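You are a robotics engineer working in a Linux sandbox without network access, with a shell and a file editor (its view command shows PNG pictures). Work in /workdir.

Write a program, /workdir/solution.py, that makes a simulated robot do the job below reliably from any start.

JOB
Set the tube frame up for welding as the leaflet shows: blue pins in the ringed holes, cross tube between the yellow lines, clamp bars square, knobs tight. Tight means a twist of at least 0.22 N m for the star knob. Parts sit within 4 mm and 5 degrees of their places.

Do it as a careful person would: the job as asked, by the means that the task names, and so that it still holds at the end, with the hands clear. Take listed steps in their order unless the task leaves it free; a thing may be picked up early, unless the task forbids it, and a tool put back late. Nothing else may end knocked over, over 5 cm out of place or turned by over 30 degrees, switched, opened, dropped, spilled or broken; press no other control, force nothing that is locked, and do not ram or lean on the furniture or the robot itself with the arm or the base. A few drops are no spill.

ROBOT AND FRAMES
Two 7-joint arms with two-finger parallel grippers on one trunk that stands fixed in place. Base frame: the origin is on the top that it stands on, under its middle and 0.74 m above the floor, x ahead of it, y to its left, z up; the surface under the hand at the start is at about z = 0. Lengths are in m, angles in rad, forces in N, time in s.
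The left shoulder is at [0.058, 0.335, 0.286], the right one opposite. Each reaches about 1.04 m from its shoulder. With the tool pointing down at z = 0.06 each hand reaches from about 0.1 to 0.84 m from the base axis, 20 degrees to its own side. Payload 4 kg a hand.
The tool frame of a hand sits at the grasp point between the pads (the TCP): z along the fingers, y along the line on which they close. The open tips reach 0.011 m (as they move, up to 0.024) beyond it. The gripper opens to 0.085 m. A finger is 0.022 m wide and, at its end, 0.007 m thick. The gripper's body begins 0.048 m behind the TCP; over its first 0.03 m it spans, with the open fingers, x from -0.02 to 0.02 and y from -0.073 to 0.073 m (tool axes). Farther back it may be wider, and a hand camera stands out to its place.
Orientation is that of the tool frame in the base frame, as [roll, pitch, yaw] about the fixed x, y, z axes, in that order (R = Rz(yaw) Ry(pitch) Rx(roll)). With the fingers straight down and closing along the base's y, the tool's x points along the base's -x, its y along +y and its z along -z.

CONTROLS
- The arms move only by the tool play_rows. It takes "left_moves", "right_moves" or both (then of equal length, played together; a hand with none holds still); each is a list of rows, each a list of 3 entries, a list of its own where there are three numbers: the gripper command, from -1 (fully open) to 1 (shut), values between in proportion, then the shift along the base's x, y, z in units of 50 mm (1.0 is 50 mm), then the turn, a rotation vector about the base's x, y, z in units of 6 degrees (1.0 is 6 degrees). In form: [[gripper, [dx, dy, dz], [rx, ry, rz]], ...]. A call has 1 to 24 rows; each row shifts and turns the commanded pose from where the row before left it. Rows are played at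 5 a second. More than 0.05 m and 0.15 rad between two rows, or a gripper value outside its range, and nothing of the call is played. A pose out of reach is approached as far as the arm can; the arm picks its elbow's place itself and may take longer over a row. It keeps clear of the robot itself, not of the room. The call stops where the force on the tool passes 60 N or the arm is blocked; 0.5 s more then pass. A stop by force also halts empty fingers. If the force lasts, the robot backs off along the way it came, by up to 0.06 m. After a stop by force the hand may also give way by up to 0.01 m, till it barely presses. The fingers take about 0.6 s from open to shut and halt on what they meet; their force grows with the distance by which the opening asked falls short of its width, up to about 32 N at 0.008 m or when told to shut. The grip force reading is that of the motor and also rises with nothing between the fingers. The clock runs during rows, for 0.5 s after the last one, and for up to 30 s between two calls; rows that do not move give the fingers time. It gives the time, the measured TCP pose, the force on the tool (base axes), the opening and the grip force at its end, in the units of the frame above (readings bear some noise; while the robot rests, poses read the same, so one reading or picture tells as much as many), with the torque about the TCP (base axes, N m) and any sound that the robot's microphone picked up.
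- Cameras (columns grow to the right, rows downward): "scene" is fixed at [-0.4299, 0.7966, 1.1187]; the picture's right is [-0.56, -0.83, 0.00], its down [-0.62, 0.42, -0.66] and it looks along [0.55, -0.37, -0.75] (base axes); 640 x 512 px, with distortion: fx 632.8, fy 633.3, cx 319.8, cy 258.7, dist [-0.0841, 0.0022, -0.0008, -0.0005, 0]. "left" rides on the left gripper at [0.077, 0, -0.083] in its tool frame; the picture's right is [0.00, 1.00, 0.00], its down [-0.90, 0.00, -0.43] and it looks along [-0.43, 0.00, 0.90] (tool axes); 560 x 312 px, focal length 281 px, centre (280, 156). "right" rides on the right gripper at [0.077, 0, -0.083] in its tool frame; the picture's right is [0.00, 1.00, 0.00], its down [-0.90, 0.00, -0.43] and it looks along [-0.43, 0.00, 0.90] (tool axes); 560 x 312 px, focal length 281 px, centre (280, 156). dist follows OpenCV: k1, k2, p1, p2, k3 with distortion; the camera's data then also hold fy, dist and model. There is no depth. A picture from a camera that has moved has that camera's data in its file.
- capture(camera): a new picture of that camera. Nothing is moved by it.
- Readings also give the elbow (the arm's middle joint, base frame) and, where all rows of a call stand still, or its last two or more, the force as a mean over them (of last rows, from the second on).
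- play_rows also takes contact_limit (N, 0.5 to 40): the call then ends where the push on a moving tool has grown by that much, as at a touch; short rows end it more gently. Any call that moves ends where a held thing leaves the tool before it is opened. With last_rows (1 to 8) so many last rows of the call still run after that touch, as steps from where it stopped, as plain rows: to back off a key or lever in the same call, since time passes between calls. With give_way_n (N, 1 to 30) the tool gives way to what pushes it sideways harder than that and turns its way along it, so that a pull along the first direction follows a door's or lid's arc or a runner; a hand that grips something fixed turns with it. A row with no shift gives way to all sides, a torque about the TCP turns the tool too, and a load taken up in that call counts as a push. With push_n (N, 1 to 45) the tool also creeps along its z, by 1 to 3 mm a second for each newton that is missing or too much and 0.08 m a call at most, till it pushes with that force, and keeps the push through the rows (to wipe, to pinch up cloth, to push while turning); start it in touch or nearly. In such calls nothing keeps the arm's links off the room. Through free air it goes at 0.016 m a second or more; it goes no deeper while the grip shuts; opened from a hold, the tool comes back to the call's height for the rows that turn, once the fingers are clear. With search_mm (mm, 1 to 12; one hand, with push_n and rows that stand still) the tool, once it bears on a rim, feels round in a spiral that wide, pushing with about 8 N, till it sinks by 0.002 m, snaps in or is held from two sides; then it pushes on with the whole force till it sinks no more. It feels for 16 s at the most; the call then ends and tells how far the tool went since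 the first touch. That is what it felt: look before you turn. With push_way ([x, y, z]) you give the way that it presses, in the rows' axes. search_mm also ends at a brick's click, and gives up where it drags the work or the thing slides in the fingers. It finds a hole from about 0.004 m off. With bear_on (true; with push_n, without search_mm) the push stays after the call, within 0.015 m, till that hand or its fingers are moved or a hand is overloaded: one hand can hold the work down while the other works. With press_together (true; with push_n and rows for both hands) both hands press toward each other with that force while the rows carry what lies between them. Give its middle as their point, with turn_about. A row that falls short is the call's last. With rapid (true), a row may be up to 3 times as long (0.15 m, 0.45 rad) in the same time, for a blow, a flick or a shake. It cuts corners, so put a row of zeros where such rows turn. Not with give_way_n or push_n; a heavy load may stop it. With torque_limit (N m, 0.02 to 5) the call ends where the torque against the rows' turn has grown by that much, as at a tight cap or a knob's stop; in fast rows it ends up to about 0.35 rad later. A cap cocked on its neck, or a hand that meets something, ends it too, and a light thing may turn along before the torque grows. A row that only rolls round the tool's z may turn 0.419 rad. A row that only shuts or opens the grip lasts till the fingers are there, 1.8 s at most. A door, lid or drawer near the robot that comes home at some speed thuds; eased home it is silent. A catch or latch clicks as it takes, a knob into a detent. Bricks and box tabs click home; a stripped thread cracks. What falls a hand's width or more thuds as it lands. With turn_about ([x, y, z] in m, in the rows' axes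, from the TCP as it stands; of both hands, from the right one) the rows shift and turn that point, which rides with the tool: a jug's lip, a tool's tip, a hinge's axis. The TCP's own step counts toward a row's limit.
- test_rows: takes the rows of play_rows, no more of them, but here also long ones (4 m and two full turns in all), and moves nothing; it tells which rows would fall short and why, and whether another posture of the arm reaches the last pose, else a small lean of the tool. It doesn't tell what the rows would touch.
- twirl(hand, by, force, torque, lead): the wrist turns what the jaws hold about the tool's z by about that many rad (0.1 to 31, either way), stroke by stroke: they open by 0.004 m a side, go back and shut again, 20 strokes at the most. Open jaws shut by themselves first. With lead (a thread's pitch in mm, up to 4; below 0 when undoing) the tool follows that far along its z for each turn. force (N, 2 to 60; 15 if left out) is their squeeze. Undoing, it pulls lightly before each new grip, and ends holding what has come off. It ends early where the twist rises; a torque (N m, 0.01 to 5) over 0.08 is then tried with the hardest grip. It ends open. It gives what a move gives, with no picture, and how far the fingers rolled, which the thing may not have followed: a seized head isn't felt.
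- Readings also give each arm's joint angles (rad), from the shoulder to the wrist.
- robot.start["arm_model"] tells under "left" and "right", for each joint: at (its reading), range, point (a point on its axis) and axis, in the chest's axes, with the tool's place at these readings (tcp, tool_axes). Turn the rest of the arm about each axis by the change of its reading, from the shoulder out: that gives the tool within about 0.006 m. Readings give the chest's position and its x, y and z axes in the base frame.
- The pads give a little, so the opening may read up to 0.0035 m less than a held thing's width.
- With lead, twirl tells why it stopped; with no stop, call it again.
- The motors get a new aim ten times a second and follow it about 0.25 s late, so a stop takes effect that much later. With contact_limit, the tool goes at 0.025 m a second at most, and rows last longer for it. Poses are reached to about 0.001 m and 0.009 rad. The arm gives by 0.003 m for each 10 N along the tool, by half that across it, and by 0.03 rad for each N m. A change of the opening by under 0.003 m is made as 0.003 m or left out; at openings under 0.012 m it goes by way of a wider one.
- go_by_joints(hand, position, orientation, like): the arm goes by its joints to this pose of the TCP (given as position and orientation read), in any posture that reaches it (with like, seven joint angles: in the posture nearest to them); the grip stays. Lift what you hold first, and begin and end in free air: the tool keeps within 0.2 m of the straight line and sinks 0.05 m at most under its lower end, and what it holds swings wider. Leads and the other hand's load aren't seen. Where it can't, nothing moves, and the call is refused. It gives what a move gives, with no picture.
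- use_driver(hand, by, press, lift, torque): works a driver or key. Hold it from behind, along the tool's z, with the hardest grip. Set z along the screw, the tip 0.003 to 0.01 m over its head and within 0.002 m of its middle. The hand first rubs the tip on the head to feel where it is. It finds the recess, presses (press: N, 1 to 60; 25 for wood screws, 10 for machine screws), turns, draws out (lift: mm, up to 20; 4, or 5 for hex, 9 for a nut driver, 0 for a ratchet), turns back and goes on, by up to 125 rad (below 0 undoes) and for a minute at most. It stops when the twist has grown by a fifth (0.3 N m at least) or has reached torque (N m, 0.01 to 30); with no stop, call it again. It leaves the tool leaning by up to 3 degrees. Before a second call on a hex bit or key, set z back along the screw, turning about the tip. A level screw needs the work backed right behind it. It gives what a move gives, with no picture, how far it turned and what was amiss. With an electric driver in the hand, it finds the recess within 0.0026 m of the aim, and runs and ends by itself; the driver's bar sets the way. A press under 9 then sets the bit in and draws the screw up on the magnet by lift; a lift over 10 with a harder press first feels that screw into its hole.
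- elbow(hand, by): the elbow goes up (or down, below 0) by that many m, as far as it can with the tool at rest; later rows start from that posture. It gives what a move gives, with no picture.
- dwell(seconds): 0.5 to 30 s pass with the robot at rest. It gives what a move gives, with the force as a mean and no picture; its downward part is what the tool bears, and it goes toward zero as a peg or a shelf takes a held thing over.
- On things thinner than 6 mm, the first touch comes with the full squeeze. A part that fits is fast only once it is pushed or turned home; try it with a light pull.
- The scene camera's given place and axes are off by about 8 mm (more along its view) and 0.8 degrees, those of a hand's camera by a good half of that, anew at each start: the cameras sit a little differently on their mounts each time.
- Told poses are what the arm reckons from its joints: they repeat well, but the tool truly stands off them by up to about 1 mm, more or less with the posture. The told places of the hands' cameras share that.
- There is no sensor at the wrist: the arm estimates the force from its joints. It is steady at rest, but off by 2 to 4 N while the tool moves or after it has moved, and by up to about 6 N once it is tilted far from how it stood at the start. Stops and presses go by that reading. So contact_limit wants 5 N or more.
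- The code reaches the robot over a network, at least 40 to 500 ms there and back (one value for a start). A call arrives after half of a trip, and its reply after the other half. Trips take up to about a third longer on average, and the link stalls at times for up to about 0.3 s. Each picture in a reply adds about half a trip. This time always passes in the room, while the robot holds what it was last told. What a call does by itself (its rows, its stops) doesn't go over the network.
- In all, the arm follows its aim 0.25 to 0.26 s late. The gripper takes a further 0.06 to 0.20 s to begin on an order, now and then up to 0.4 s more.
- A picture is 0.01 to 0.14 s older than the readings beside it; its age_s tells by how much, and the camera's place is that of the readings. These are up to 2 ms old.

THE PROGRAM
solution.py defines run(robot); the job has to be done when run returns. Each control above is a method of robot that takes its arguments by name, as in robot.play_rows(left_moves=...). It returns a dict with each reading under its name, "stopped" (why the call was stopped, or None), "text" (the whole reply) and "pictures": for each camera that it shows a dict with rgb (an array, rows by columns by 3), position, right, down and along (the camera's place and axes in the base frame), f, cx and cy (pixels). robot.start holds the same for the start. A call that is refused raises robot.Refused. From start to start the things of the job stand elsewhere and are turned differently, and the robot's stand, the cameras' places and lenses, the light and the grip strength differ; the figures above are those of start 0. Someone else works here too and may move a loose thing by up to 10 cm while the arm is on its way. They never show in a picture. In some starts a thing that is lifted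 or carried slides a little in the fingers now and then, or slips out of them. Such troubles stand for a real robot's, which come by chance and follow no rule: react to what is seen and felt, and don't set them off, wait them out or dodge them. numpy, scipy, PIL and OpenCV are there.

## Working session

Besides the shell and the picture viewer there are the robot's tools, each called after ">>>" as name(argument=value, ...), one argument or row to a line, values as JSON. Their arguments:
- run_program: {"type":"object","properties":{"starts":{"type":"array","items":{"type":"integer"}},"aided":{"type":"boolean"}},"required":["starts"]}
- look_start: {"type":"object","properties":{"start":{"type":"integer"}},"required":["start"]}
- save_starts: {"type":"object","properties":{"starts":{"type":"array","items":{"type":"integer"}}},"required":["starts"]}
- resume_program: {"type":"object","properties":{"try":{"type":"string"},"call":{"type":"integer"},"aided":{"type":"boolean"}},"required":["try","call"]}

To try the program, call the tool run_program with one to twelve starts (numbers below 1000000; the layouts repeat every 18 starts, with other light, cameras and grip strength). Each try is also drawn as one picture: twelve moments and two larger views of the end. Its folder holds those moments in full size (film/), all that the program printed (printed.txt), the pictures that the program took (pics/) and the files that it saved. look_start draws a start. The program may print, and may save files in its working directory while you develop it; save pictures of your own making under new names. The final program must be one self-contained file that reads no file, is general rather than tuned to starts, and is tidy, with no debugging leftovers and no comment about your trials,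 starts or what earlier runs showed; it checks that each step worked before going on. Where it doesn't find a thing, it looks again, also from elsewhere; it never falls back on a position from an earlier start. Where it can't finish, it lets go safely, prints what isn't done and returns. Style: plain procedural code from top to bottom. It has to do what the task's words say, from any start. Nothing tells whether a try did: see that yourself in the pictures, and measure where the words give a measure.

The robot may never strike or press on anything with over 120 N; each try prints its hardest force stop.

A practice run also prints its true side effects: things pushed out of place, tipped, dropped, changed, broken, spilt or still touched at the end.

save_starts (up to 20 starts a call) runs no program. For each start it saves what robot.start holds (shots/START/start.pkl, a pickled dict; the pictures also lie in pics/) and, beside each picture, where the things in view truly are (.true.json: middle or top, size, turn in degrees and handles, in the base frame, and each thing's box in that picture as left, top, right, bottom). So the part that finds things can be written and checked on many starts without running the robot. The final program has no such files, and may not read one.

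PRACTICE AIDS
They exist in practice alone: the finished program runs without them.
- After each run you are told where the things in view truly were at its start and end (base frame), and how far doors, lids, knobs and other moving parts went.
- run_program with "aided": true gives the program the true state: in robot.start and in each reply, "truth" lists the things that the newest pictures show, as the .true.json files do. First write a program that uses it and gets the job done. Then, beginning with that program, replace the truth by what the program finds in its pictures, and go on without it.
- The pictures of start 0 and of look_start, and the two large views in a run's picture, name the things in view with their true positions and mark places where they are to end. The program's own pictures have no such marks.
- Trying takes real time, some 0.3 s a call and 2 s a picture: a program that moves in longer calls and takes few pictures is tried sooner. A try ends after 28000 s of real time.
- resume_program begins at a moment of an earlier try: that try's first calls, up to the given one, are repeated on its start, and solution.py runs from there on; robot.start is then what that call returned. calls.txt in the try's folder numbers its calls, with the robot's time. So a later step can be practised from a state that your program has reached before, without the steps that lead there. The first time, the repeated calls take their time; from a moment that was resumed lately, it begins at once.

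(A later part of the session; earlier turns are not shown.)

```bash
cd /workdir && cat src/40_plan.py src/60_grip.py
```

```text
# ---------------------------------------------------------------- reach and clearance

def block(at, yaw, half, top, rounding=0.0, slope=0.0):
    """An upright obstacle; its top may rise by slope along its second axis."""
    return np.array([at[0], at[1], yaw, half[0], half[1], top, rounding, slope])


def tall_obstacles():
    """The camera mast, the arms' columns and the leaflet."""
    blocks = [block((0, 0), 0, (0, 0), 0.13, 0.055), block((-0.03, 0), 0, (0.06, 0.012), 1.5, 0.02)]
    blocks += [block(W.shoulder[hand], 0, (0, 0), 0.36, 0.052) for hand in HANDS]
    return blocks + ([] if W.leaflet is None else [W.leaflet])


def part_block(part):
    """The upright box, or for a round part the cylinder, that holds a part."""
    corners, yaw = corners_of(part), bearing(part.axes[:, 0])
    if part.kind in ROUND:
        return block(part.at, 0, (0, 0), corners[:, 2].max(), np.linalg.norm((corners - part.at)[:, :2], axis=1).max())
    return block(part.at, yaw, np.abs((corners - part.at) @ spin(yaw)).max(axis=0), corners[:, 2].max())


def part_balls(part):
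    """Balls (x, y, z, radius) that roughly fill a part."""
    if part.kind == "pin":
        balls = [(0, 0, 0, 0.0135), (0, 0, -0.019, 0.009)]
    elif part.kind == "knob":
        balls = [(*at, 0.012) for at in circle(0.012, count=5)]
    else:
        reach = HALF[part.kind][0] - 0.01
        balls = [(x, 0, 0, 0.012) for x in np.linspace(-reach, reach, int(reach / 0.008))]
    balls = np.array(balls)
    return np.column_stack([part.at + balls[:, :3] @ part.axes.T, balls[:, 3]])


def obstacles(but=None):
    blocks = tall_obstacles() + [block((0, 0), 0, (2, 2), 0.0)]
    if W.plate is not None:
        blocks.append(block(W.plate, W.plate[2], PLATE_HALF, PLATE_TOP))
        blocks += [block(stud, 0, (0, 0), PLATE_TOP + STUD_HEIGHT, 0.004) for stud in on_plate(STUDS)]
    return np.array(blocks + [part_block(part) for part in W.parts if part is not but])


def block_distances(points, blocks):
    x, y, yaw, length, width, top, rounding, slope = np.transpose(blocks)
    dx, dy = points[..., 0, None] - x, points[..., 1, None] - y
    along, across = dx * np.cos(yaw) + dy * np.sin(yaw), dy * np.cos(yaw) - dx * np.sin(yaw)
    beside = np.hypot(np.maximum(np.abs(along) - length, 0), np.maximum(np.abs(across) - width, 0)) - rounding
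    above = (points[..., 2, None] - top - slope * np.minimum(across, 0.6 * width)) / np.hypot(1, slope)
    return np.where((beside > 0) & (above > 0), np.hypot(beside, above), np.maximum(beside, above)).min(axis=-1)


def map_value(image, points):
    return sample(image, (points[..., :2] - MAP_CORNER) / CELL)


def clearance(balls, blocks):
    """The least distance of balls (..., n, 4) from the blocks and from the clutter on the bench."""
    distances = [np.hypot(np.maximum(map_value(image, balls), 0), np.maximum(balls[..., 2] - top, 0))
                 for top, image in W.distance_to.items()]
    return (np.min([block_distances(balls, blocks)] + distances, axis=0) - balls[..., 3]).min(axis=-1)


def tip_length(gap):
    """How far the finger tips reach beyond the TCP."""
    return np.interp(gap, [0.0, 0.025, 0.04, 0.06, 0.085], [0.024, 0.0237, 0.0224, 0.0189, 0.011])


def hand_balls(gap):
    """The gripper and its camera as balls (x, y, z, radius) in the tool frame."""
    tip, balls = tip_length(gap), []
    for side in (-1, 1):
        for back, radius in ((0.004, 0.004), (0.011, 0.0045), (0.019, 0.006), (0.029, 0.009)):
            balls += [(x * (0.0115 - radius), side * (gap / 2 + radius), tip - back, radius) for x in (-1, 0, 1)]
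        balls += [(0, side * (gap / 2 + 0.016), tip - 0.045, 0.016), (0, side * 0.052, -0.063, 0.022),
                  (0, side * 0.02, -0.065, 0.022), (0.06, side * 0.025, -0.16, 0.03)]
    balls += [(0, 0, z, 0.048) for z in (-0.11, -0.16, -0.21, -0.26, -0.31)]
    balls += [(0.082, 0, -0.088, 0.028), (0.055, 0, -0.11, 0.02)]
    return np.array(balls)


def balls_at(poses, balls):
    centres = poses[:, None, :3] + np.einsum("nij,bj->nbi", axes_of(poses), balls[:, :3])
    return np.concatenate([centres, np.broadcast_to(balls[:, 3:], centres.shape[:2] + (1,))], axis=-1)


def wrist_of(hand, poses):
    """Where the wrist is, as seen from the shoulder."""
    return poses[..., :3] - WRIST_BACK * axes_of(poses)[..., 2] - W.shoulder[hand]


def twist_of(hand, poses):
    """The wrist's roll from the middle of its range, where the camera points away from the shoulder."""
    return wrap(poses[..., 3] - bearing(wrist_of(hand, poses).T) - np.pi)


def elbow_over(wrist):
    """Where the elbow is at its highest, as seen from the shoulder."""
    span, level = np.linalg.norm(wrist, axis=1), np.hypot(wrist[:, 0], wrist[:, 1])
    lift = np.arctan2(wrist[:, 2], level) + np.arccos(
        np.clip((UPPER_ARM ** 2 + span ** 2 - FOREARM ** 2) / (2 * UPPER_ARM * span), -1, 1))
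    return UPPER_ARM * np.column_stack([wrist[:, :2] * (np.cos(lift) / level)[:, None], np.sin(lift)])


def ease(hand, poses):
    """How far (about in rad) the arm, elbow up, is from the end of its reach; below 0 is beyond it."""
    axes, wrist = axes_of(poses), wrist_of(hand, poses)
    span, level = np.linalg.norm(wrist, axis=1), np.hypot(wrist[:, 0], wrist[:, 1])
    forearm = unit(wrist - elbow_over(wrist))
    bend = np.arccos(np.clip(np.sum(forearm * axes[:, :, 2], axis=1), -1, 1))
    hinge = np.cross(axes[:, :, 2], forearm)
    roll = np.arctan2(np.sum(hinge * axes[:, :, 0], axis=1), np.sum(hinge * axes[:, :, 1], axis=1))
    mast = MAST - W.shoulder[hand][:2]
    share = np.clip(wrist[:, :2] @ mast.T / level[:, None] ** 2, 0, 1)
    off_mast = np.linalg.norm(share[..., None] * wrist[:, None, :2] - mast, axis=-1).min(axis=1)
    return np.min([(span - 0.26) * 8, (0.72 - span) * 8, (level - 0.15) * 8, (off_mast - 0.08) * 8, 1.97 - bend,
                   bend - 0.25, 2.92 - np.abs(roll), 2.8 - np.abs(bearing(wrist.T))], axis=0)


def plain_posture(hand, pose):
    """Roughly the joint angles that reach a pose with the elbow up."""
    wrist, sign = wrist_of(hand, pose), 1 if hand == "right" else -1
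    upper = elbow_over(wrist[None])[0] / UPPER_ARM
    forearm = unit(wrist - UPPER_ARM * upper)
    angles = (sign * bearing(wrist), np.arcsin(upper @ heading(bearing(wrist))), 0.0, np.arccos(upper @ forearm), 0.0,
              np.arccos(forearm @ axes_of(pose)[:, 2]), sign * twist_of(hand, pose))
    return [float(angle) for angle in angles]


# ---------------------------------------------------------------- ways through the air

def swing(hand, start, end, bow=0.0):
    """Poses round the shoulder from start to end, the wrist rolling the way that its range allows."""
    first, last = ([np.hypot(*wrist_of(hand, pose)[:2]), bearing(wrist_of(hand, pose)), pose[2],
                    twist_of(hand, pose), *pose[4:]] for pose in (start, end))
    share = np.linspace(0, 1, 401)
    radius, round_, z, twist, lean, roll = (first + np.outer(share, np.subtract(last, first))).T
    radius = radius + bow * np.sin(np.pi * share)
    poses = np.column_stack([radius * np.cos(round_), radius * np.sin(round_), z, twist + round_ + np.pi, lean, roll])
    poses[:, :2] += W.shoulder[hand][:2] + WRIST_BACK * axes_of(poses)[:, :2, 2]
    steps = np.diff(poses, axis=0)
    way = np.cumsum(np.maximum(np.linalg.norm(steps[:, :3], axis=1) / 0.03, np.linalg.norm(steps[:, 3:], axis=1) / 0.09))
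    count = int(np.ceil(way[-1] + 1e-6))
    return poses[1 + np.minimum(np.searchsorted(way, np.arange(1, count + 1) * way[-1] / count), 399)]


def crossings(hand, start, end):
    """Ways across: straight, bowed, and where the mast is in the way, tucked in by the arm's own column."""
    for bow in (0.0, -0.06, 0.06, -0.13, 0.13):
        yield swing(hand, start, end, bow)
    ends = np.array([start, end])
    rounds, past_mast = bearing(wrist_of(hand, ends).T), abs(bearing(MAST[0] - W.shoulder[hand][:2])) - 0.35
    if np.abs(rounds).max() > past_mast and min(start[2], end[2]) > 0.165:
        for radius, twist in itertools.product((0.2, 0.175), (*twist_of(hand, ends), -1.5, 1.5)):
            tucked = [upright(hand, W.shoulder[hand] + radius * heading(round_), start[2], twist) for round_ in rounds]
            yield np.vstack([swing(hand, *leg) for leg in zip([start] + tucked, tucked + [end])])


def way_between(hand, start, goal, balls, blocks):
    """A clear way from start to goal: up, across and down; None if there is none."""
    ends = np.array([start, goal])
    room = clearance(balls_at(ends, balls), blocks) - 0.002
    head_room = (block_distances(balls_at(ends, balls), tall_obstacles()) - balls[:, 3]).min() - 0.003
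    least_ease = min(0.0, ease(hand, ends).min() - 0.03)
    for margin, height in itertools.product((0.02, 0.01), (0.0, 0.1, 0.115, 0.13, 0.15, 0.17, 0.2, 0.24, 0.29, 0.34)):
        first, last = (raised(pose, max(height - pose[2], 0)) for pose in ends)
        wanted = np.minimum(margin, [room[0], head_room, room[1]])
        if clearance(balls_at(np.array([first, last]), balls), blocks).min() < wanted[1]:
            continue
        for across in crossings(hand, first, last):
            legs = [line(start, first, 0.03), across, line(last, goal, 0.03)]
            if all(ease(hand, leg).min() >= least_ease and clearance(balls_at(leg, balls), blocks).min() >= need
                   for leg, need in zip(legs, wanted)):
                poses = np.vstack([start] + legs)
                return poses[1:][np.abs(wrap(np.diff(poses, axis=0))).max(axis=1) > 2e-4]
    return None


def laden(gap, held):
    return hand_balls(gap) if held is None else np.vstack([hand_balls(gap), part_balls(held)])


def route(hand, goal):
    return way_between(hand, pose_now(hand), goal, laden(opening(hand), W.held[hand]), obstacles())


def arrived(hand, goal):
    miss = difference(goal, pose_now(hand))
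    return np.linalg.norm(miss[:3]) < 0.006 and np.linalg.norm(miss[3:]) < 0.05


def swivel(hand):
    """How far the elbow has swung out of the arm's upright plane."""
    return abs(W.now[hand + "_joint angles"][2])


def go_plainly(hand, goal):
    """Go by the joints to a pose, into the posture with the elbow up."""
    try:
        note(W.robot.go_by_joints(hand=hand, position=goal[:3].tolist(), like=plain_posture(hand, goal),
                                  orientation=Rotation.from_matrix(axes_of(goal)).as_euler("xyz").tolist()))
    except W.robot.Refused:
        return
    heed(hand, W.now["stopped"])


def straighten(hand, allowed=0.45):
    """Bring the elbow back up; it wanders as the wrist rolls."""
    if swivel(hand) > allowed:
        note(W.robot.elbow(hand=hand, by=0.3))
        heed(hand)
    room = clearance(balls_at(pose_now(hand)[None], laden(opening(hand), W.held[hand])), obstacles())[0]
    if swivel(hand) > 1.5 * allowed and room > 0.008 + 0.02 * swivel(hand) ** 2:
        go_plainly(hand, pose_now(hand))


def can_follow(hand, way):
    """Ask the robot whether it can follow a way without meeting itself or a joint's end."""
    return "fall short" not in W.robot.test_rows(**{hand + "_moves": rows_through(hand, way, 0.04)[:24]})["text"]


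def follow(hand, way):
    for stretch in np.array_split(way, len(way) // 22 + 1) if len(way) else ():
        if not can_follow(hand, stretch):
            straighten(hand, 0.1)
            if not can_follow(hand, stretch):
                raise OutOfReach("the %s arm can't follow its way" % hand)
        heed(hand, play(hand, rows_through(hand, stretch, 0.04) + [still_row(hand)]))
        if not arrived(hand, stretch[-1]):
            must_shift(hand, stretch[-1], 0.01)
        if not arrived(hand, stretch[-1]):
            raise OutOfReach("the %s hand fell short" % hand)
        straighten(hand)


def travel(hand, goal):
    way = route(hand, goal)
    if way is None:
        raise OutOfReach("there is no clear way for the %s hand" % hand)
    follow(hand, way)


def upright(hand, point, z, twist):
    """The pose with the fingers down over a point and this roll of the wrist."""
    return np.array([*point[:2], z, wrap(bearing(point - W.shoulder[hand]) + np.pi + twist), 0.0, 0.0])


def park(hand):
    """Take a hand out to its own side, high over the bench."""
    point = W.shoulder[hand] + 0.44 * heading(1.1 if hand == "left" else -0.8)
    if swivel(hand) > 0.8 and pose_now(hand)[2] > 0.2:
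        must_shift(hand, raised(pose_now(hand), 0.36 - pose_now(hand)[2]), 0.03)
        roll = W.now[hand + "_joint angles"][6] * (1 if hand == "right" else -1)
        go_plainly(hand, upright(hand, point, 0.36, np.clip(roll, -2.3, 2.3)))
    travel(hand, upright(hand, point, 0.34, np.clip(twist_of(hand, pose_now(hand)), -2.3, 2.3)))


def take_over(hand):
    """Give the bench to this hand: the other one gets out of its way."""
    if W.active != hand:
        park(HANDS[1 - HANDS.index(hand)])
        W.active = hand
    W.plate = W.plate_for.get(hand, W.plate)



# ---------------------------------------------------------------- choosing how to hold a part

def grips_for(kind):
    """The ways to hold a part: the tool's place and axes in the part's frame, the width held, and a cost."""
    faces = [(0, 0)] + {"pin": [(0, np.pi)], "knob": [(0, np.pi)], "cross tube": []}.get(kind, [(np.pi / 2, 0), (-np.pi / 2, 0)])
    yaws = {"pin": (0,), "knob": (np.pi / 2, -np.pi / 2, 0, np.pi)}.get(kind, (0, np.pi))
    leans = (0, 0.2, 0.4, 0.55) + ((0.8, 1.02, 1.15) if kind in ROUND else ())
    offsets = {"long tube": (0, 0.025, 0.05), "short tube": (0, 0.03, 0.042), "cross tube": (0, 0.02),
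               "clamp bar": (0, 0.025, 0.05)}.get(kind, (0,))
    above = {"pin": (0.004, 0.007), "knob": (0.007, 0.004), "clamp bar": (0.002,)}.get(kind, (0.004,))
    grips = []
    for face, yaw, lean, offset, rise in itertools.product(faces, yaws, both_ways(leans), both_ways(offsets), above):
        frame, axes = turned([*face, 0]), axes_of([0, 0, 0, yaw, lean, 0])
        _, width, height = np.abs(HALF[kind] @ frame)
        if kind == "knob":
            width, offset = 0.0213, 0.0014 * frame[0, 0] * abs(np.sin(yaw)) + 0.0045 * frame[0, 0] * abs(np.cos(yaw))
        if face[0]:
            rise = 0.011
        middle, tips = rise / 2, rise - height + 0.011 * abs(np.sin(lean))
        at = [offset, 0, middle] + axes[:, 2] * ((middle - tips) / np.cos(lean) - tip_length(2 * width))
        near_end = HALF[kind][0] - offset * np.cos(yaw + np.pi)
        camera = at + axes @ [0.082, 0, -0.088]
        if kind in ROUND or camera[2] > 0.055 or abs(camera[0]) > HALF[kind][0] + 0.04:
            cost = (0.8 * lean ** 2 + 6 * abs(offset) + 0.1 * (rise != above[0]) + 0.3 * (kind == "knob") * abs(np.cos(yaw))
                    + 0.3 * (kind == "short tube" and near_end > 0.075))
            grips.append((frame @ at, frame @ axes, round(2 * width, 4), cost))
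    return SimpleNamespace(**dict(zip(("at", "axes", "width", "cost"), map(np.array, zip(*grips)))))


def both_ways(values):
    return sorted({side * value for value in values for side in (-1, 1)})


def alike_turns(kind, setting_down):
    """The turns about its own z that make no difference to a part."""
    count = {"pin": 16, "knob": 16 if setting_down else 5, "long tube": 1, "short tube": 1}.get(kind, 2)
    return np.array([spin(2 * np.pi * k / count) for k in range(count)])


def hold_costs(hand, part, lying, setting_down, play):
    """For each grip and alike turn: the tool's pose on a part, and what it costs (inf where it can't be had).

    lying is the known part that is meant, and so no obstacle; play is how much wider the jaws stand.
    """
    grips, frames = W.grips[part.kind], part.axes @ alike_turns(part.kind, setting_down)
    at, axes = part.at + np.einsum("sij,gj->gsi", frames, grips.at), frames @ grips.axes[:, None]
    poses, costs = np.zeros(at.shape[:2] + (6,)), np.full(at.shape[:2], np.inf)
    blocks = obstacles(lying)
    blocks = blocks[[block_distances(part.at, other[None]) < 0.33 for other in blocks]]
    for width in np.unique(grips.width):
        some = (axes[..., 2, 2] < -0.35) & (np.abs(axes[..., 2, 1]) < 0.85) & (grips.width == width)[:, None]
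        if not some.any():
            continue
        poses[some] = pose_of(at[some], axes[some])
        reach = np.full(some.shape, -1.0)
        reach[some] = np.minimum(ease(hand, poses[some]), ease(hand, raised(poses[some], HOVER)))
        some &= reach > 0.03
        if not some.any():
            continue
        low, over, high = (clearance(balls_at(raised(poses[some], rise), hand_balls(width + play)), blocks)
                           for rise in (0, 0.006, HOVER))
        cost = (3 * np.maximum(0.35 - reach[some], 0) + 120 * np.maximum(0.0075 - over, 0) + 20 * np.maximum(0.02 - high, 0)
                + 1.5 * (1 + axes[some][:, 2, 2]) + 3 * np.abs(axes[some][:, 2, 1]) + refused_cost(hand, poses[some]))
        costs[some] = np.where((low > 0.001) & (high > 0.004), cost, np.inf)
    return poses, costs


def refused_cost(hand, poses):
    """A cost for being like a pose at which this arm has failed."""
    cost = np.zeros(len(poses))
    for pose in W.refused[hand]:
        apart = np.linalg.norm(wrist_of(hand, poses) - wrist_of(hand, pose), axis=1) / 0.07
        cost += 1.5 * np.exp(-apart ** 2 - (wrap(poses[:, 3] - pose[3]) / 0.8) ** 2)
    return cost


def on_edge(part):
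    """Whether a tube or bar has no flat side down."""
    return part.kind not in ROUND and abs(part.axes[2, 1]) > 0.5


def release_play(target):
    return 0.004 if on_edge(target) else RELEASE_PLAY


def best_move(hand, part, picks, target, screwed=False):
    """The cheapest way for this hand to take a part and set it down as the target; None if there is none."""
    grips, (pick_poses, pick_costs) = W.grips[part.kind], picks
    put_poses, put_costs = hold_costs(hand, target, part, True, release_play(target))
    if screwed:
        put_costs[grips.axes[:, 2, 2] > -0.999] = np.inf
    roll = np.abs(twist_of(hand, pick_poses.reshape(-1, 6)).reshape(pick_costs.shape)[:, :, None]
                  - twist_of(hand, put_poses.reshape(-1, 6)).reshape(put_costs.shape)[:, None])
    total = grips.cost[:, None, None] + pick_costs[:, :, None] + put_costs[:, None] + 0.04 * roll
    grip, pick, put = np.unravel_index(np.argmin(total), total.shape)
    if np.isinf(total.min()):
        return None
    return SimpleNamespace(hand=hand, part=part, grip=grip, pick=pick_poses[grip, pick], put=put_poses[grip, put],
                           target=target, cost=total.min() + 0.1 * (hand != W.active))


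def direct_moves(part, place, play):
    moves = [best_move(hand, part, hold_costs(hand, part, part, False, play), target_of(place, hand), place.kind == "knob")
             for hand in HANDS]
    return [move for move in moves if move]


def resting_poses(part):
    """Poses on free spots of the bench: how a part may be let go there, and how it is then meant to lie.

    What lies on its side or upside down can't be turned all the way; it is let go where it tips the right way.
    """
    spots = on_plate([(u, v) for u in np.arange(-0.48, 0.49, 0.04) for v in np.arange(-0.32, 0.2, 0.04)]) * [1, 1, 0]
    blocks = np.array([other for other in obstacles(part) if other[5] > 0])
    room = clearance(np.pad(spots + 0.005 * UP, ((0, 0), (0, 1)))[:, None], blocks)
    chosen = []
    for k in np.argsort(np.linalg.norm(spots - on_plate((0, 0)), axis=1) - 1.5 * np.minimum(room, 0.09)):
        if room[k] > 0.05 and all(np.linalg.norm(spots[k] - spot) > 0.1 for spot in chosen):
            chosen.append(spots[k])
    tilts = [np.eye(3)]
    if part.kind in ROUND and part.axes[2, 2] < -0.3:
        tilts = [turned([0, -angle, 0]) for angle in (1.15, np.pi / 2)]
    elif on_edge(part):
        tilts = [turned([0.66 * np.sign(part.axes[2, 1]), 0, 0])]
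    yaws = [0] if part.kind in ROUND and len(tilts) == 1 else W.plate[2] + np.arange(8) * np.pi / 4
    for spot, tilt, yaw in itertools.product(chosen[:8], tilts, yaws):
        loosed, rest = (new_part(part.kind, spot, axes) for axes in (spin(yaw) @ tilt, spin(yaw)))
        for pose in (loosed, rest):
            pose.at[2] = 0.004 * on_edge(pose) - corners_of(pose)[:, 2].min()
        if clearance(part_balls(rest), blocks) > 0.02:
            yield loosed, rest


def detour_moves(part, place, play):
    """Moves to a free spot from which the part can then be taken to a place of its kind."""
    picks, moves = {hand: hold_costs(hand, part, part, False, play) for hand in HANDS}, []
    hands = [hand for hand in HANDS if np.isfinite(picks[hand][1]).any()]
    for loosed, rest in resting_poses(part) if hands else ():
        first = [move for move in (best_move(hand, part, picks[hand], loosed) for hand in hands) if move]
        onward = direct_moves(rest, place, PICK_PLAY) if first else []
        for move in first if onward else []:
            move.cost += min(other.cost for other in onward)
            moves.append(move)
        if len(moves) > 8:
            break
    return moves


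def has_way(move):
    """Whether there is a clear way to the part, and with it to its target."""
    hand, grips = move.hand, W.grips[move.part.kind]
    over_pick, over_put, width = raised(move.pick, HOVER), raised(move.put, HOVER), grips.width[move.grip]
    laden_balls = laden(width, as_held(move.part.kind, move.grip))
    if way_between(hand, pose_now(hand), over_pick, hand_balls(width + move.play), obstacles()) is None:
        W.refused[hand].append(move.pick)
    elif way_between(hand, over_pick, over_put, laden_balls, obstacles(move.part)) is None:
        W.refused[hand] += [move.pick, move.put]
    else:
        return True
    return False


def as_held(kind, grip):
    """A part in the tool's frame, in this grip."""
    at, axes = W.grips[kind].at[grip], W.grips[kind].axes[grip]
    return new_part(kind, -at @ axes, axes.T)


def choose_move(parts, place, ways=(direct_moves, detour_moves)):
    """A move that takes one of the parts to the place, or else nearer to that."""
    for moves_for, play in itertools.product(ways, (PICK_PLAY, 0.008)):
        for _ in range(6):
            moves = [move for part in parts for move in moves_for(part, place, play)]
            if not moves:
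                break
            move = min(moves, key=lambda move: move.cost)
            move.play, move.place = play, place if moves_for is direct_moves else None
            if has_way(move):
                return move
    raise Trouble("no way was found to move the %s" % place.kind)
```

```bash
cd /workdir && cat src/65_move.py src/70_job.py dev/log.py
```

```text
# ---------------------------------------------------------------- picking up and setting down

def settle(hand, goal):
    """Shift to a pose, and again while the hand stays off it."""
    for gain in (1.0, 1.0, 0.6, 0.6, 0.6):
        miss = difference(goal, pose_now(hand))
        if np.linalg.norm(miss[:2]) < 0.0004 and abs(miss[2]) < 0.001 and np.abs(miss[3:]).max() < 0.008:
            return
        must_shift(hand, pose_now(hand) + gain * miss, 0.015)


def feel_to(hand, goal, step, force):
    """Move gently toward a pose till something is felt; returns how far off the hand is then."""
    for _ in range(3):
        before = pose_now(hand)
        stop = shift(hand, goal, step, contact_limit=force)
        heed(hand, stop if stop and "as much as was asked" not in stop else None)
        if not stop or np.linalg.norm((pose_now(hand) - before)[:3]) < 0.0015:
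            break
    return np.linalg.norm((goal - pose_now(hand))[:3])


def pose_to_hold(part, held, near):
    """The tool pose closest to near at which the held part would lie as this one does."""
    turns = alike_turns(part.kind, False)
    if part.kind == "pin" or (part.kind == "knob" and not part.views):
        turns = np.array([spin(np.radians(k)) for k in range(360)])
    axes = part.axes @ turns @ held.axes.T
    axes = axes[np.argmax(np.einsum("nij,ij->n", axes, axes_of(near)))]
    return pose_of(part.at - axes @ held.at, axes)


def held_in_room(hand):
    pose, held = pose_now(hand), W.held[hand]
    return new_part(held.kind, pose[:3] + axes_of(pose) @ held.at, axes_of(pose) @ held.axes)


def set_held(hand, part):
    pose = pose_now(hand)
    W.held[hand] = new_part(part.kind, (part.at - pose[:3]) @ axes_of(pose), axes_of(pose).T @ part.axes)


def look_again(hand, part):
    """Measure a part once more from right above it, since someone may have moved it."""
    view = look(hand)
    seen = fitted(part, [view], FLAT)
    change = seen.at - part.at
    if seen.quality < 0.6 or np.linalg.norm(change) > 0.005:
        for other in loose(part.kind):
            there = fitted(other, [view], FLAT)
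            if other is not part and there.shown > 0.8 and there.quality < 0.5:
                forget(other)
        forget(part)
        find_parts([view], part.kind)
        for other in loose(part.kind):
            other.sure &= not any(other_view is view for other_view in other.views)
        raise Trouble("the %s is no longer where it was" % part.kind)
    if part.kind == "long tube":
        change -= part.axes[:, 0] * (change @ part.axes[:, 0])
    part.at, part.axes = part.at + change, seen.axes
    update_map(view)


def take_hold(move):
    """Go to a part and shut the jaws on it."""
    hand, part = move.hand, move.part
    held, width = as_held(part.kind, move.grip), W.grips[part.kind].width[move.grip]
    take_over(hand)
    set_jaws(hand, width + move.play)
    try:
        travel(hand, raised(move.pick, HOVER))
        look_again(hand, part)
        pose = pose_to_hold(part, held, move.pick)
        if not can_follow(hand, line(pose_now(hand), pose, 0.02)):
            raise OutOfReach("the %s hand can't get down to the %s" % (hand, part.kind))
    except OutOfReach:
        W.refused[hand].append(move.pick)
        raise
    settle(hand, raised(pose, corners_of(part)[:, 2].max() - pose[2] + tip_length(width) + 0.006))
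    part.sure = False
    if feel_to(hand, pose, 0.005, 12) > 0.003:
        W.refused[hand].append(move.pick)
        raise Trouble("the fingers met something beside the %s" % part.kind)
    set_jaws(hand, 0.0)
    if abs(opening(hand) - width) > 0.0035:
        W.refused[hand].append(move.pick)
        raise Trouble("the %s was not gripped" % part.kind)
    forget(part)
    set_held(hand, part)
    W.held[hand].at[1], W.held[hand].axes = held.at[1], held.axes
    W.came_from = (held_in_room(hand), pose_now(hand))


def lift(hand, step=0.02):
    must_shift(hand, raised(pose_now(hand), HOVER), step)


def let_go(hand):
    """Open the jaws a little and draw the hand clear; returns the part as it was left."""
    part, fingers = held_in_room(hand), axes_of(pose_now(hand))[:, 2]
    W.held[hand] = None
    W.parts.append(part)
    set_jaws(hand, opening(hand) + release_play(part))
    if on_edge(part):
        must_shift(hand, moved(pose_now(hand), -0.03 * unit(fingers * [1, 1, 0]) + 0.001 * UP), 0.004)
    lift(hand)
    return part


def measure_in_hand(hand):
    """Find how the held part sits between the fingers, where it may have slid or swung."""
    view, part, axes = look(hand), held_in_room(hand), axes_of(pose_now(hand))
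    freedom = (0.005, 0.0005, 0.003, 0.005, 0.08, 0.005)
    seen = fitted(part, [view], freedom, frame=axes)
    if seen.quality < 0.85:
        guesses = [new_part(part.kind, part.at + axes @ (x, 0, z), turned(swung * axes[:, 1]) @ part.axes)
                   for x, z, swung in itertools.product((-0.006, 0, 0.006), (0, 0.006), (-0.2, 0, 0.2))]
        other = max((fitted(guess, [view], freedom, frame=axes) for guess in guesses), key=quality)
        seen = other if other.quality > max(seen.quality + 0.15, 0.75) else seen
    if seen.quality > 0.6:
        set_held(hand, seen)


def lower(hand, goal, rim):
    """Lower the held part onto its seat, feeling round for that if the part lands on a rim this high."""
    feel_to(hand, raised(goal, -0.003), 0.002, 10)
    if pose_now(hand)[2] > goal[2] + 0.003 and rim:
        play(hand, [still_row(hand)] * 3, push_n=14, search_mm=5, push_way=[0, 0, -1])
        feel_to(hand, raised(pose_now(hand), goal[2] - 0.003 - pose_now(hand)[2]), 0.002, 10)
        if pose_now(hand)[2] > goal[2] + 0.4 * rim:
            raise Trouble("the %s would not go down into its place" % W.held[hand].kind)


def screw_on(hand, goal):
    """Turn the held knob, which is on its stud, till it is tight."""
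    for _ in range(7):
        stop = note(W.robot.twirl(hand=hand, by=15, lead=KNOB_PITCH, torque=KNOB_TORQUE))["stopped"]
        if stop:
            break
    W.grip[hand] = 1 - opening(hand) / 0.0425
    if not stop or "torque asked" not in stop or pose_now(hand)[2] > goal[2] + 0.005:
        let_go(hand)
        raise Trouble("the knob did not come tight: %s" % stop)


def set_down(hand, target, near, place=None):
    """Carry the held part to a target, lower it till it rests, and let go; returns it as it was left."""
    aside = np.zeros(3) if place is None else spin(W.plate[2]) @ place.aside
    rim = 0.0 if place is None else RIM[target.kind]
    try:
        travel(hand, raised(near, HOVER))
        measure_in_hand(hand)
        goal = pose_to_hold(target, W.held[hand], near)
        if not can_follow(hand, line(pose_now(hand), goal, 0.02)):
            raise OutOfReach("the %s hand can't get down with the %s" % (hand, target.kind))
    except OutOfReach:
        W.refused[hand].append(near)
        raise
    settle(hand, raised(moved(goal, aside), rim + 0.006))
    if place is not None and place.kind == "knob":
        feel_to(hand, raised(goal, rim - 0.004), 0.002, 10)
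        screw_on(hand, goal)
    else:
        lower(hand, raised(moved(goal, aside), -0.003 * on_edge(target)), rim)
    if aside.any():
        slide_to(hand, moved(goal, -0.3 * aside))
    return let_go(hand)


def slide_to(hand, goal):
    """Slide the held part on its seat to a pose, or till it meets something."""
    goal = raised(goal, pose_now(hand)[2] - goal[2])
    for gain in (1.0, 0.8, 0.6):
        miss = difference(goal, pose_now(hand))
        along = abs(miss[:3] @ held_in_room(hand).axes[:, 0])
        if gain == 1.0 or along > 0.0003 or abs(miss[3]) > 0.012:
            feel_to(hand, pose_now(hand) + gain * miss, 0.001, 12)


def carry(move):
    take_hold(move)
    lift(move.hand, 0.012)
    return set_down(move.hand, move.target, move.put, move.place)


def adjust(move):
    """Put right a part that is nearly in its place, without lifting it."""
    hand = move.hand
    take_hold(move)
    goal = pose_to_hold(move.target, W.held[hand], pose_now(hand))
    if move.part.kind == "knob":
        screw_on(hand, goal)
    else:
        slide_to(hand, moved(goal, -0.3 * spin(W.plate[2]) @ move.place.aside))
    return let_go(hand)


# ---------------------------------------------------------------- the job

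def job_places():
    """The parts' places on the jig, in the leaflet's order."""
    def place(kind, uv, height, yaw=0.0, aside=(0.0, 0.0)):
        return SimpleNamespace(kind=kind, uv=uv, height=height, yaw=yaw, aside=np.append(aside, 0), part=None, tries=0)

    return ([place("pin", ring, 0.011) for ring in RINGS]
            + [place("long tube", (0, side * 0.0775), 0.01, np.pi * (side < 0), (0, -side * 0.0025)) for side in (1, -1)]
            + [place("short tube", (side * 0.1275, 0), 0.01, -side * np.pi / 2) for side in (1, -1)]
            + [place("cross tube", (0, 0), 0.01, np.pi / 2)]
            + [place("clamp bar", stud, 0.025, np.pi / 2) for stud in STUDS]
            + [place("knob", stud, 0.042) for stud in STUDS])


def target_of(place, hand):
    plate = W.plate_for[hand]
    return new_part(place.kind, on_plate(place.uv, place.height, plate), spin(plate[2] + place.yaw))


def loose(kind):
    return [part for part in known(kind) if not any(place.part is part for place in W.places)]


def close_views(hand, points, count, avoid=()):
    """Views of points from close by, each from another side."""
    views = list(avoid)
    for _ in range(count):
        view, _ = go_and_look(hand, points, 0.21, np.zeros(len(points)), views)
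        if view is not None:
            views.append(view)
    return views[len(avoid):]


def examine(part):
    """Work out afresh how a part lies from two close views; it is forgotten if they don't show it."""
    for hand in sorted(HANDS, key=lambda hand: hand != W.active):
        take_over(hand)
        views = close_views(hand, spine_of(part), 2)
        if len(views) == 2:
            break
    W.parts = [other for other in W.parts if other is not part]
    first, seen = len(W.parts), measured(part, views)
    if seen.quality < 0.9 or seen.shown < 0.8:
        find_parts(views, part.kind, fallen=True)
    if seen.quality > 0.7 and all(other.quality < seen.quality for other in W.parts[first:] if other.kind == part.kind):
        W.parts[first:] = [seen]
    for other in W.parts[first:]:
        other.sure = len(other.views) == len(views) and np.linalg.norm(other.at - part.at) < 0.1
    if not any(same_part(part, other) for other in W.parts[first:]):
        W.ruled_out.append(part)
    for view in views:
        update_map(view)


def around(point, radius):
    points = np.array([(x, y, 0) for x in np.linspace(-1, 1, 7) for y in np.linspace(-1, 1, 7) if np.hypot(x, y) < 1.1])
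    return points * radius + [point[0], point[1], 0.025]


def all_found(kind):
    return sum(part.sure for part in known(kind)) == COUNT[kind]


def search(kind):
    """Look for missing parts: round where one was last, then on their side of the bench, then everywhere."""
    own = "left" if kind in TUBES else "right"
    areas = [(W.active, around(W.last_seen[kind], radius), nearest)
             for radius, nearest in ((0.11, 0.27), (0.24, 0.34)) if kind in W.last_seen]
    areas += [(own, bench_points(*SIDE[own]), 0.3)]
    areas += [(hand, bench_points(*span, -0.4, 0.42), 0.33) for hand, span in (("right", (-0.2, 0.7)), ("left", (-0.7, 0.3)))]
    W.ruled_out = []
    for hand, points, nearest in areas:
        views = []
        for fallen in (False, True):
            take_over(hand)
            views += scan(hand, points, nearest, views)
            for _ in range(4):
                find_parts(views, kind, fallen)
                doubtful = [part for part in loose(kind) if not part.sure]
                if all_found(kind):
                    return
                if not doubtful:
                    break
                for part in doubtful:
                    examine(part)


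def misplacement(part, target):
    """How far a part is off: along, across and up (m), and its turn (rad)."""
    axis = 2 if part.kind in ROUND else 1
    facing = part.axes[:, axis] @ target.axes[:, axis]
    turn = np.arccos(min(1.0, facing if part.kind in ROUND + MITRED else abs(facing)))
    return np.abs(np.append((part.at - target.at) @ target.axes, turn))


def allowance(place):
    """How far off a part may be. The long tubes have to be exact for the short ones to go in between."""
    open_ends = any(other.kind == "short tube" and other.part is None for other in W.places)
    if place.kind == "long tube" and open_ends and place.tries < 5:
        return np.array([0.0007, 0.0012, 0.0025, 0.012])
    return np.array([0.003, 0.0025, 0.003, 0.04])


def check_place(place, part, views):
    """Look at a part that should be in its place, from more sides if need be, and note whether it is."""
    target, limit = target_of(place, W.active), allowance(place)
    starts = [new_part(part.kind, target.at, spin(turn) @ target.axes)
              for turn in (np.arange(5) * 0.25 if part.kind == "knob" else [0.0])]
    exact, own = limit[0] < 0.001, []
    while True:
        seen = max((fitted(start, own if exact else views + own, SEATED) for start in starts), key=quality)
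        clear = seen.quality > 0.6 and seen.shown > (0.85 if exact else 0.3)
        good = clear and (misplacement(seen, target) < limit).all()
        more = [] if good or (clear and own) or len(own) > 1 else close_views(W.active, spine_of(target), 1, own)
        if not more:
            break
        own += map(registered, more)
    clear = seen.quality > 0.6
    if clear:
        part.at, part.axes, part.views = seen.at, seen.axes, seen.views
    part.sure, part.quality, part.shown = clear, seen.quality, seen.shown
    place.part = part if good else None


def review():
    """Make sure that what has been placed is still in place."""
    views = [registered(view) for view in scan(W.active, on_plate(HOLES, 0.02), 0.24)]
    for place in W.places:
        if place.part is not None:
            check_place(place, place.part, views)
    W.in_doubt = False


def nearly_placed(part, place):
    height = RIM["knob"] + 0.002 if part.kind == "knob" else 0.003
    reach = 0.004 if part.kind in ROUND else 0.015
    return part.kind == place.kind and (misplacement(part, target_of(place, W.active)) < (reach, reach, height, 0.25)).all()


def fill(place):
    """Do the next thing toward filling a place."""
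    kind = place.kind
    doubtful = [part for part in W.parts if not part.sure and (part.kind == kind or over_plate(part.at, 0.03))]
    if doubtful:
        return examine(doubtful[0])
    if not all_found(kind) and not (kind in W.sought and loose(kind)):
        W.sought.add(kind)
        search(kind)
        if not loose(kind):
            raise Trouble("no %s was found" % kind)
        return
    if W.in_doubt:
        return review()
    strays = [part for other in COUNT for part in loose(other) if over_plate(part.at, 0.03) and part.at[2] > 0.035
              and not any(nearly_placed(part, spot) for spot in W.places)]
    there = [part for part in loose(kind) if nearly_placed(part, place)]
    if strays and (there or strays[0].kind != kind):
        carry(choose_move(strays[:1], next(spot for spot in W.places if spot.kind == strays[0].kind), (detour_moves,)))
        W.in_doubt = True
    elif there and kind != "knob" and (misplacement(there[0], target_of(place, W.active)) < allowance(place)).all():
        place.part = there[0]
    else:
        spare = [part for part in loose(kind) if not any(nearly_placed(part, spot) for spot in W.places)]
        move = choose_move(there or [part for part in strays if part.kind == kind] or spare or loose(kind), place)
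        part = adjust(move) if there and move.place else carry(move)
        W.in_doubt = bool(strays)
        if move.place:
            place.tries += 1
            check_place(place, part, [registered(look(move.hand))])


def recover(hand):
    """Get a hand free after trouble: what it still holds is put back, and it is lifted clear."""
    if W.held[hand] is not None:
        W.in_doubt |= bool(over_plate(pose_now(hand)[:3], 0.12))
        try:
            heed(hand, W.now["stopped"] if "left the tool" in (W.now["stopped"] or "") else None)
            must_shift(hand, raised(pose_now(hand), max(0.14 - pose_now(hand)[2], 0.0)))
            set_down(hand, *W.came_from)
        except Trouble:
            set_free(hand)
    elif W.grip[hand] > 0.9:
        set_jaws(hand, max(opening(hand) + RELEASE_PLAY, 0.04))
    shift(hand, raised(pose_now(hand), max(0.14 - pose_now(hand)[2], 0.0)))


def set_free(hand):
    """Lower whatever is still between the fingers onto what is under it, and open them."""
    if W.held[hand] is not None:
        part, W.held[hand] = held_in_room(hand), None
        W.last_seen[part.kind] = part.at
        W.sought.discard(part.kind)
        if opening(hand) > 0.006:
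            shift(hand, raised(pose_now(hand), -part.at[2]), 0.004, contact_limit=8)
    set_jaws(hand, max(opening(hand) + RELEASE_PLAY, 0.04))


def survey():
    take_over("right")
    first = find_plate()
    for hand in ("right", "left"):
        take_over(hand)
        views = calibrate(hand)
        if W.leaflet is None:
            W.leaflet = find_leaflet(views + [corrected(first)])
        for view in views:
            update_map(view)
        views = views[:1] + scan(hand, bench_points(*SIDE[hand]))
        for kind in ("long tube",) if hand == "left" else ("pin", "clamp bar", "knob"):
            find_parts(views, kind)


def set_up():
    """Fill the places in their order, and look the jig over before each clamping step."""
    troubles, reviewed = 0, set()
    for _ in range(120):
        place = next((place for place in W.places if place.part is None), None)
        if place is None or troubles > 8:
            return
        if place.kind in ("clamp bar", "knob") and place.kind not in reviewed:
            reviewed.add(place.kind)
            W.in_doubt = True
        try:
            fill(place)
            troubles *= place.part is None
        except Trouble as trouble:
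            print("Trying again: %s." % trouble)
            troubles += 1
            recover(W.active)


def run(robot):
    begin(robot)
    survey()
    set_up()
    review()
    park(W.active)
    for place in W.places:
        if place.part is None:
            print("Not done: the %s at %s on the jig." % (place.kind, place.uv))


# ---- dev logging (not part of the final program)
import pickle, time, traceback, sys
np.set_printoptions(precision=4,suppress=True,linewidth=170)
KIND={'stop pin':'pin','long mitred tube':'long tube','short mitred tube':'short tube','cross tube':'cross tube','clamp bar':'clamp bar','star knob':'knob'}
D=SimpleNamespace(cap=1500,n=0,truth=[],pics=0,depth=0,views=[])
def P(p): 
    if p is None: return 'None'
    return '%s at %s yaw %.1f up %.3f q%.2f s%.2f%s'%(p.kind,np.round(p.at,4),np.degrees(bearing(p.axes[:,0])),p.axes[2,2],p.quality,p.shown,' sure' if p.sure else '')+T(p)
def T(p):
    c=[t for t in D.truth if KIND.get(t['name'])==p.kind]
    if not c: return ''
    t=min(c,key=lambda t:np.linalg.norm(np.array(t['centre'])-p.at))
    mid=p.at-(0.008*p.axes[:,2] if p.kind=='pin' else 0)
    return ' | err %s mm tilt %s yaw %s'%(np.round((mid-t['centre'])*1000,1),t['tilt'],t['yaw'])
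def L(*a): print('[%d %.0fs p%d]'%(D.n,W.now['t'],D.pics),*a)
JF=open('joints.txt','w')
class Spy:
    def __init__(s,r): s.r=r; s.start=r.start; s.Refused=r.Refused
    def __getattr__(s,name):
        f=getattr(s.r,name)
        def g(**k):
            D.n+=1
            if hasattr(W,'now') and W.now['t']>D.cap: raise SystemExit('cap')
            try: out=f(**k)
            except s.r.Refused as e: L('REFUSED',name,str(e)[:300]); raise
            if name=='capture': D.pics+=1
            if 'left_joint angles' in out: JF.write('%d %s %.0f L %s %s R %s %s\n'%(D.n,name,out['t'],out['left_joint angles'],out['left_position'],out['right_joint angles'],out['right_position'])); JF.flush()
            if out.get('truth'): D.truth=out['truth']
            if out.get('stopped') and 'changed by as much' not in out['stopped']: L('   stop',name,out['stopped'][:150])
            snd=[l for l in out['text'].split('\n') if not l.startswith(('left_','right_','chest','t:','left j','right j')) and l.strip()]
            if name=='test_rows':
                if 'fall short' in out['text']: L('   test_rows',out['text'][:300].replace('\n',' '))
            elif name!='capture' and (name=='twirl' or (name!='elbow' and any(w in ' '.join(snd) for w in ('sound','thud','short','click','crack','felt','heard','touch')))): L('   text',name,' '.join(snd)[:400])
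            return out
        return g
def wrapf(name,before=None,after=None):
    f=globals()[name]
    def g(*a,**k):
        if before: before(*a,**k)
        t0=time.process_time(); out=f(*a,**k); D.dt=time.process_time()-t0
        if after: after(out,*a,**k)
        return out
    globals()[name]=g
wrapf('calibrate',after=lambda o,h:L('calibrated',h,W.plate,W.mount[h]))
wrapf('survey',after=lambda o:[L('survey leaflet',W.leaflet)]+[L('  ',P(p)) for p in W.parts])
wrapf('choose_move',after=lambda m,ps,pl:L('MOVE',pl.kind,pl.uv,m.hand,'cost %.2f'%m.cost,'pick',m.pick,'put',m.put,'play',m.play,'direct' if m.place else 'DETOUR','cpu %.1f'%D.dt))
wrapf('look_again',after=lambda o,h,p:L('  again',P(p)))
wrapf('review',before=lambda:L('review'))
wrapf('adjust',before=lambda m:L('  adjust'))
wrapf('slide_to',after=lambda o,h,g:L('  slid',np.round(difference(pose_now(h),g)*1000,1),W.now[h+'_force']))
wrapf('go_plainly',after=lambda o,h,g:L('  plainly',h,W.now[h+'_joint angles']))
wrapf('take_hold',after=lambda o,m:L('  picked gap',opening(m.hand),'held',W.held[m.hand].at))
def _mb(h): D.h0=W.held[h]
wrapf('measure_in_hand',before=_mb,after=lambda o,h:L('  in hand',np.round((W.held[h].at-D.h0.at)*1000,1),'turn',np.round(np.degrees(Rotation.from_matrix(W.held[h].axes@D.h0.axes.T).as_rotvec()),1),'' if W.held[h] is not D.h0 else 'NOT SEEN',P(held_in_room(h))))
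wrapf('lower',after=lambda o,h,g,*a:L('  lowered',np.round(difference(pose_now(h),g)*1000,1),W.now[h+'_force']))
wrapf('screw_on',after=lambda o,h,g,*a:L('  screwed',np.round(difference(pose_now(h),g)*1000,1),W.now['text'][-200:].replace('\n',' ') if 0 else ''))
wrapf('check_place',after=lambda o,pl,p,*a:L('  check','OK' if pl.part else 'BAD',np.round(misplacement(p,target_of(pl,W.active))*1000,1),P(p)))
wrapf('examine',before=lambda p:L('examine',P(p)),after=lambda o,p:[L('   ->',P(q)) for q in loose(p.kind)])
wrapf('search',before=lambda k:L('search',k))
wrapf('recover',before=lambda h:L('recover',h,pose_now(h),opening(h)))
_run=run
def run(robot):
    try: _run(Spy(robot))
    except BaseException: traceback.print_exc(file=sys.stdout)
    L('END cpu %.0f'%time.process_time())
    print(' '*3000)
```

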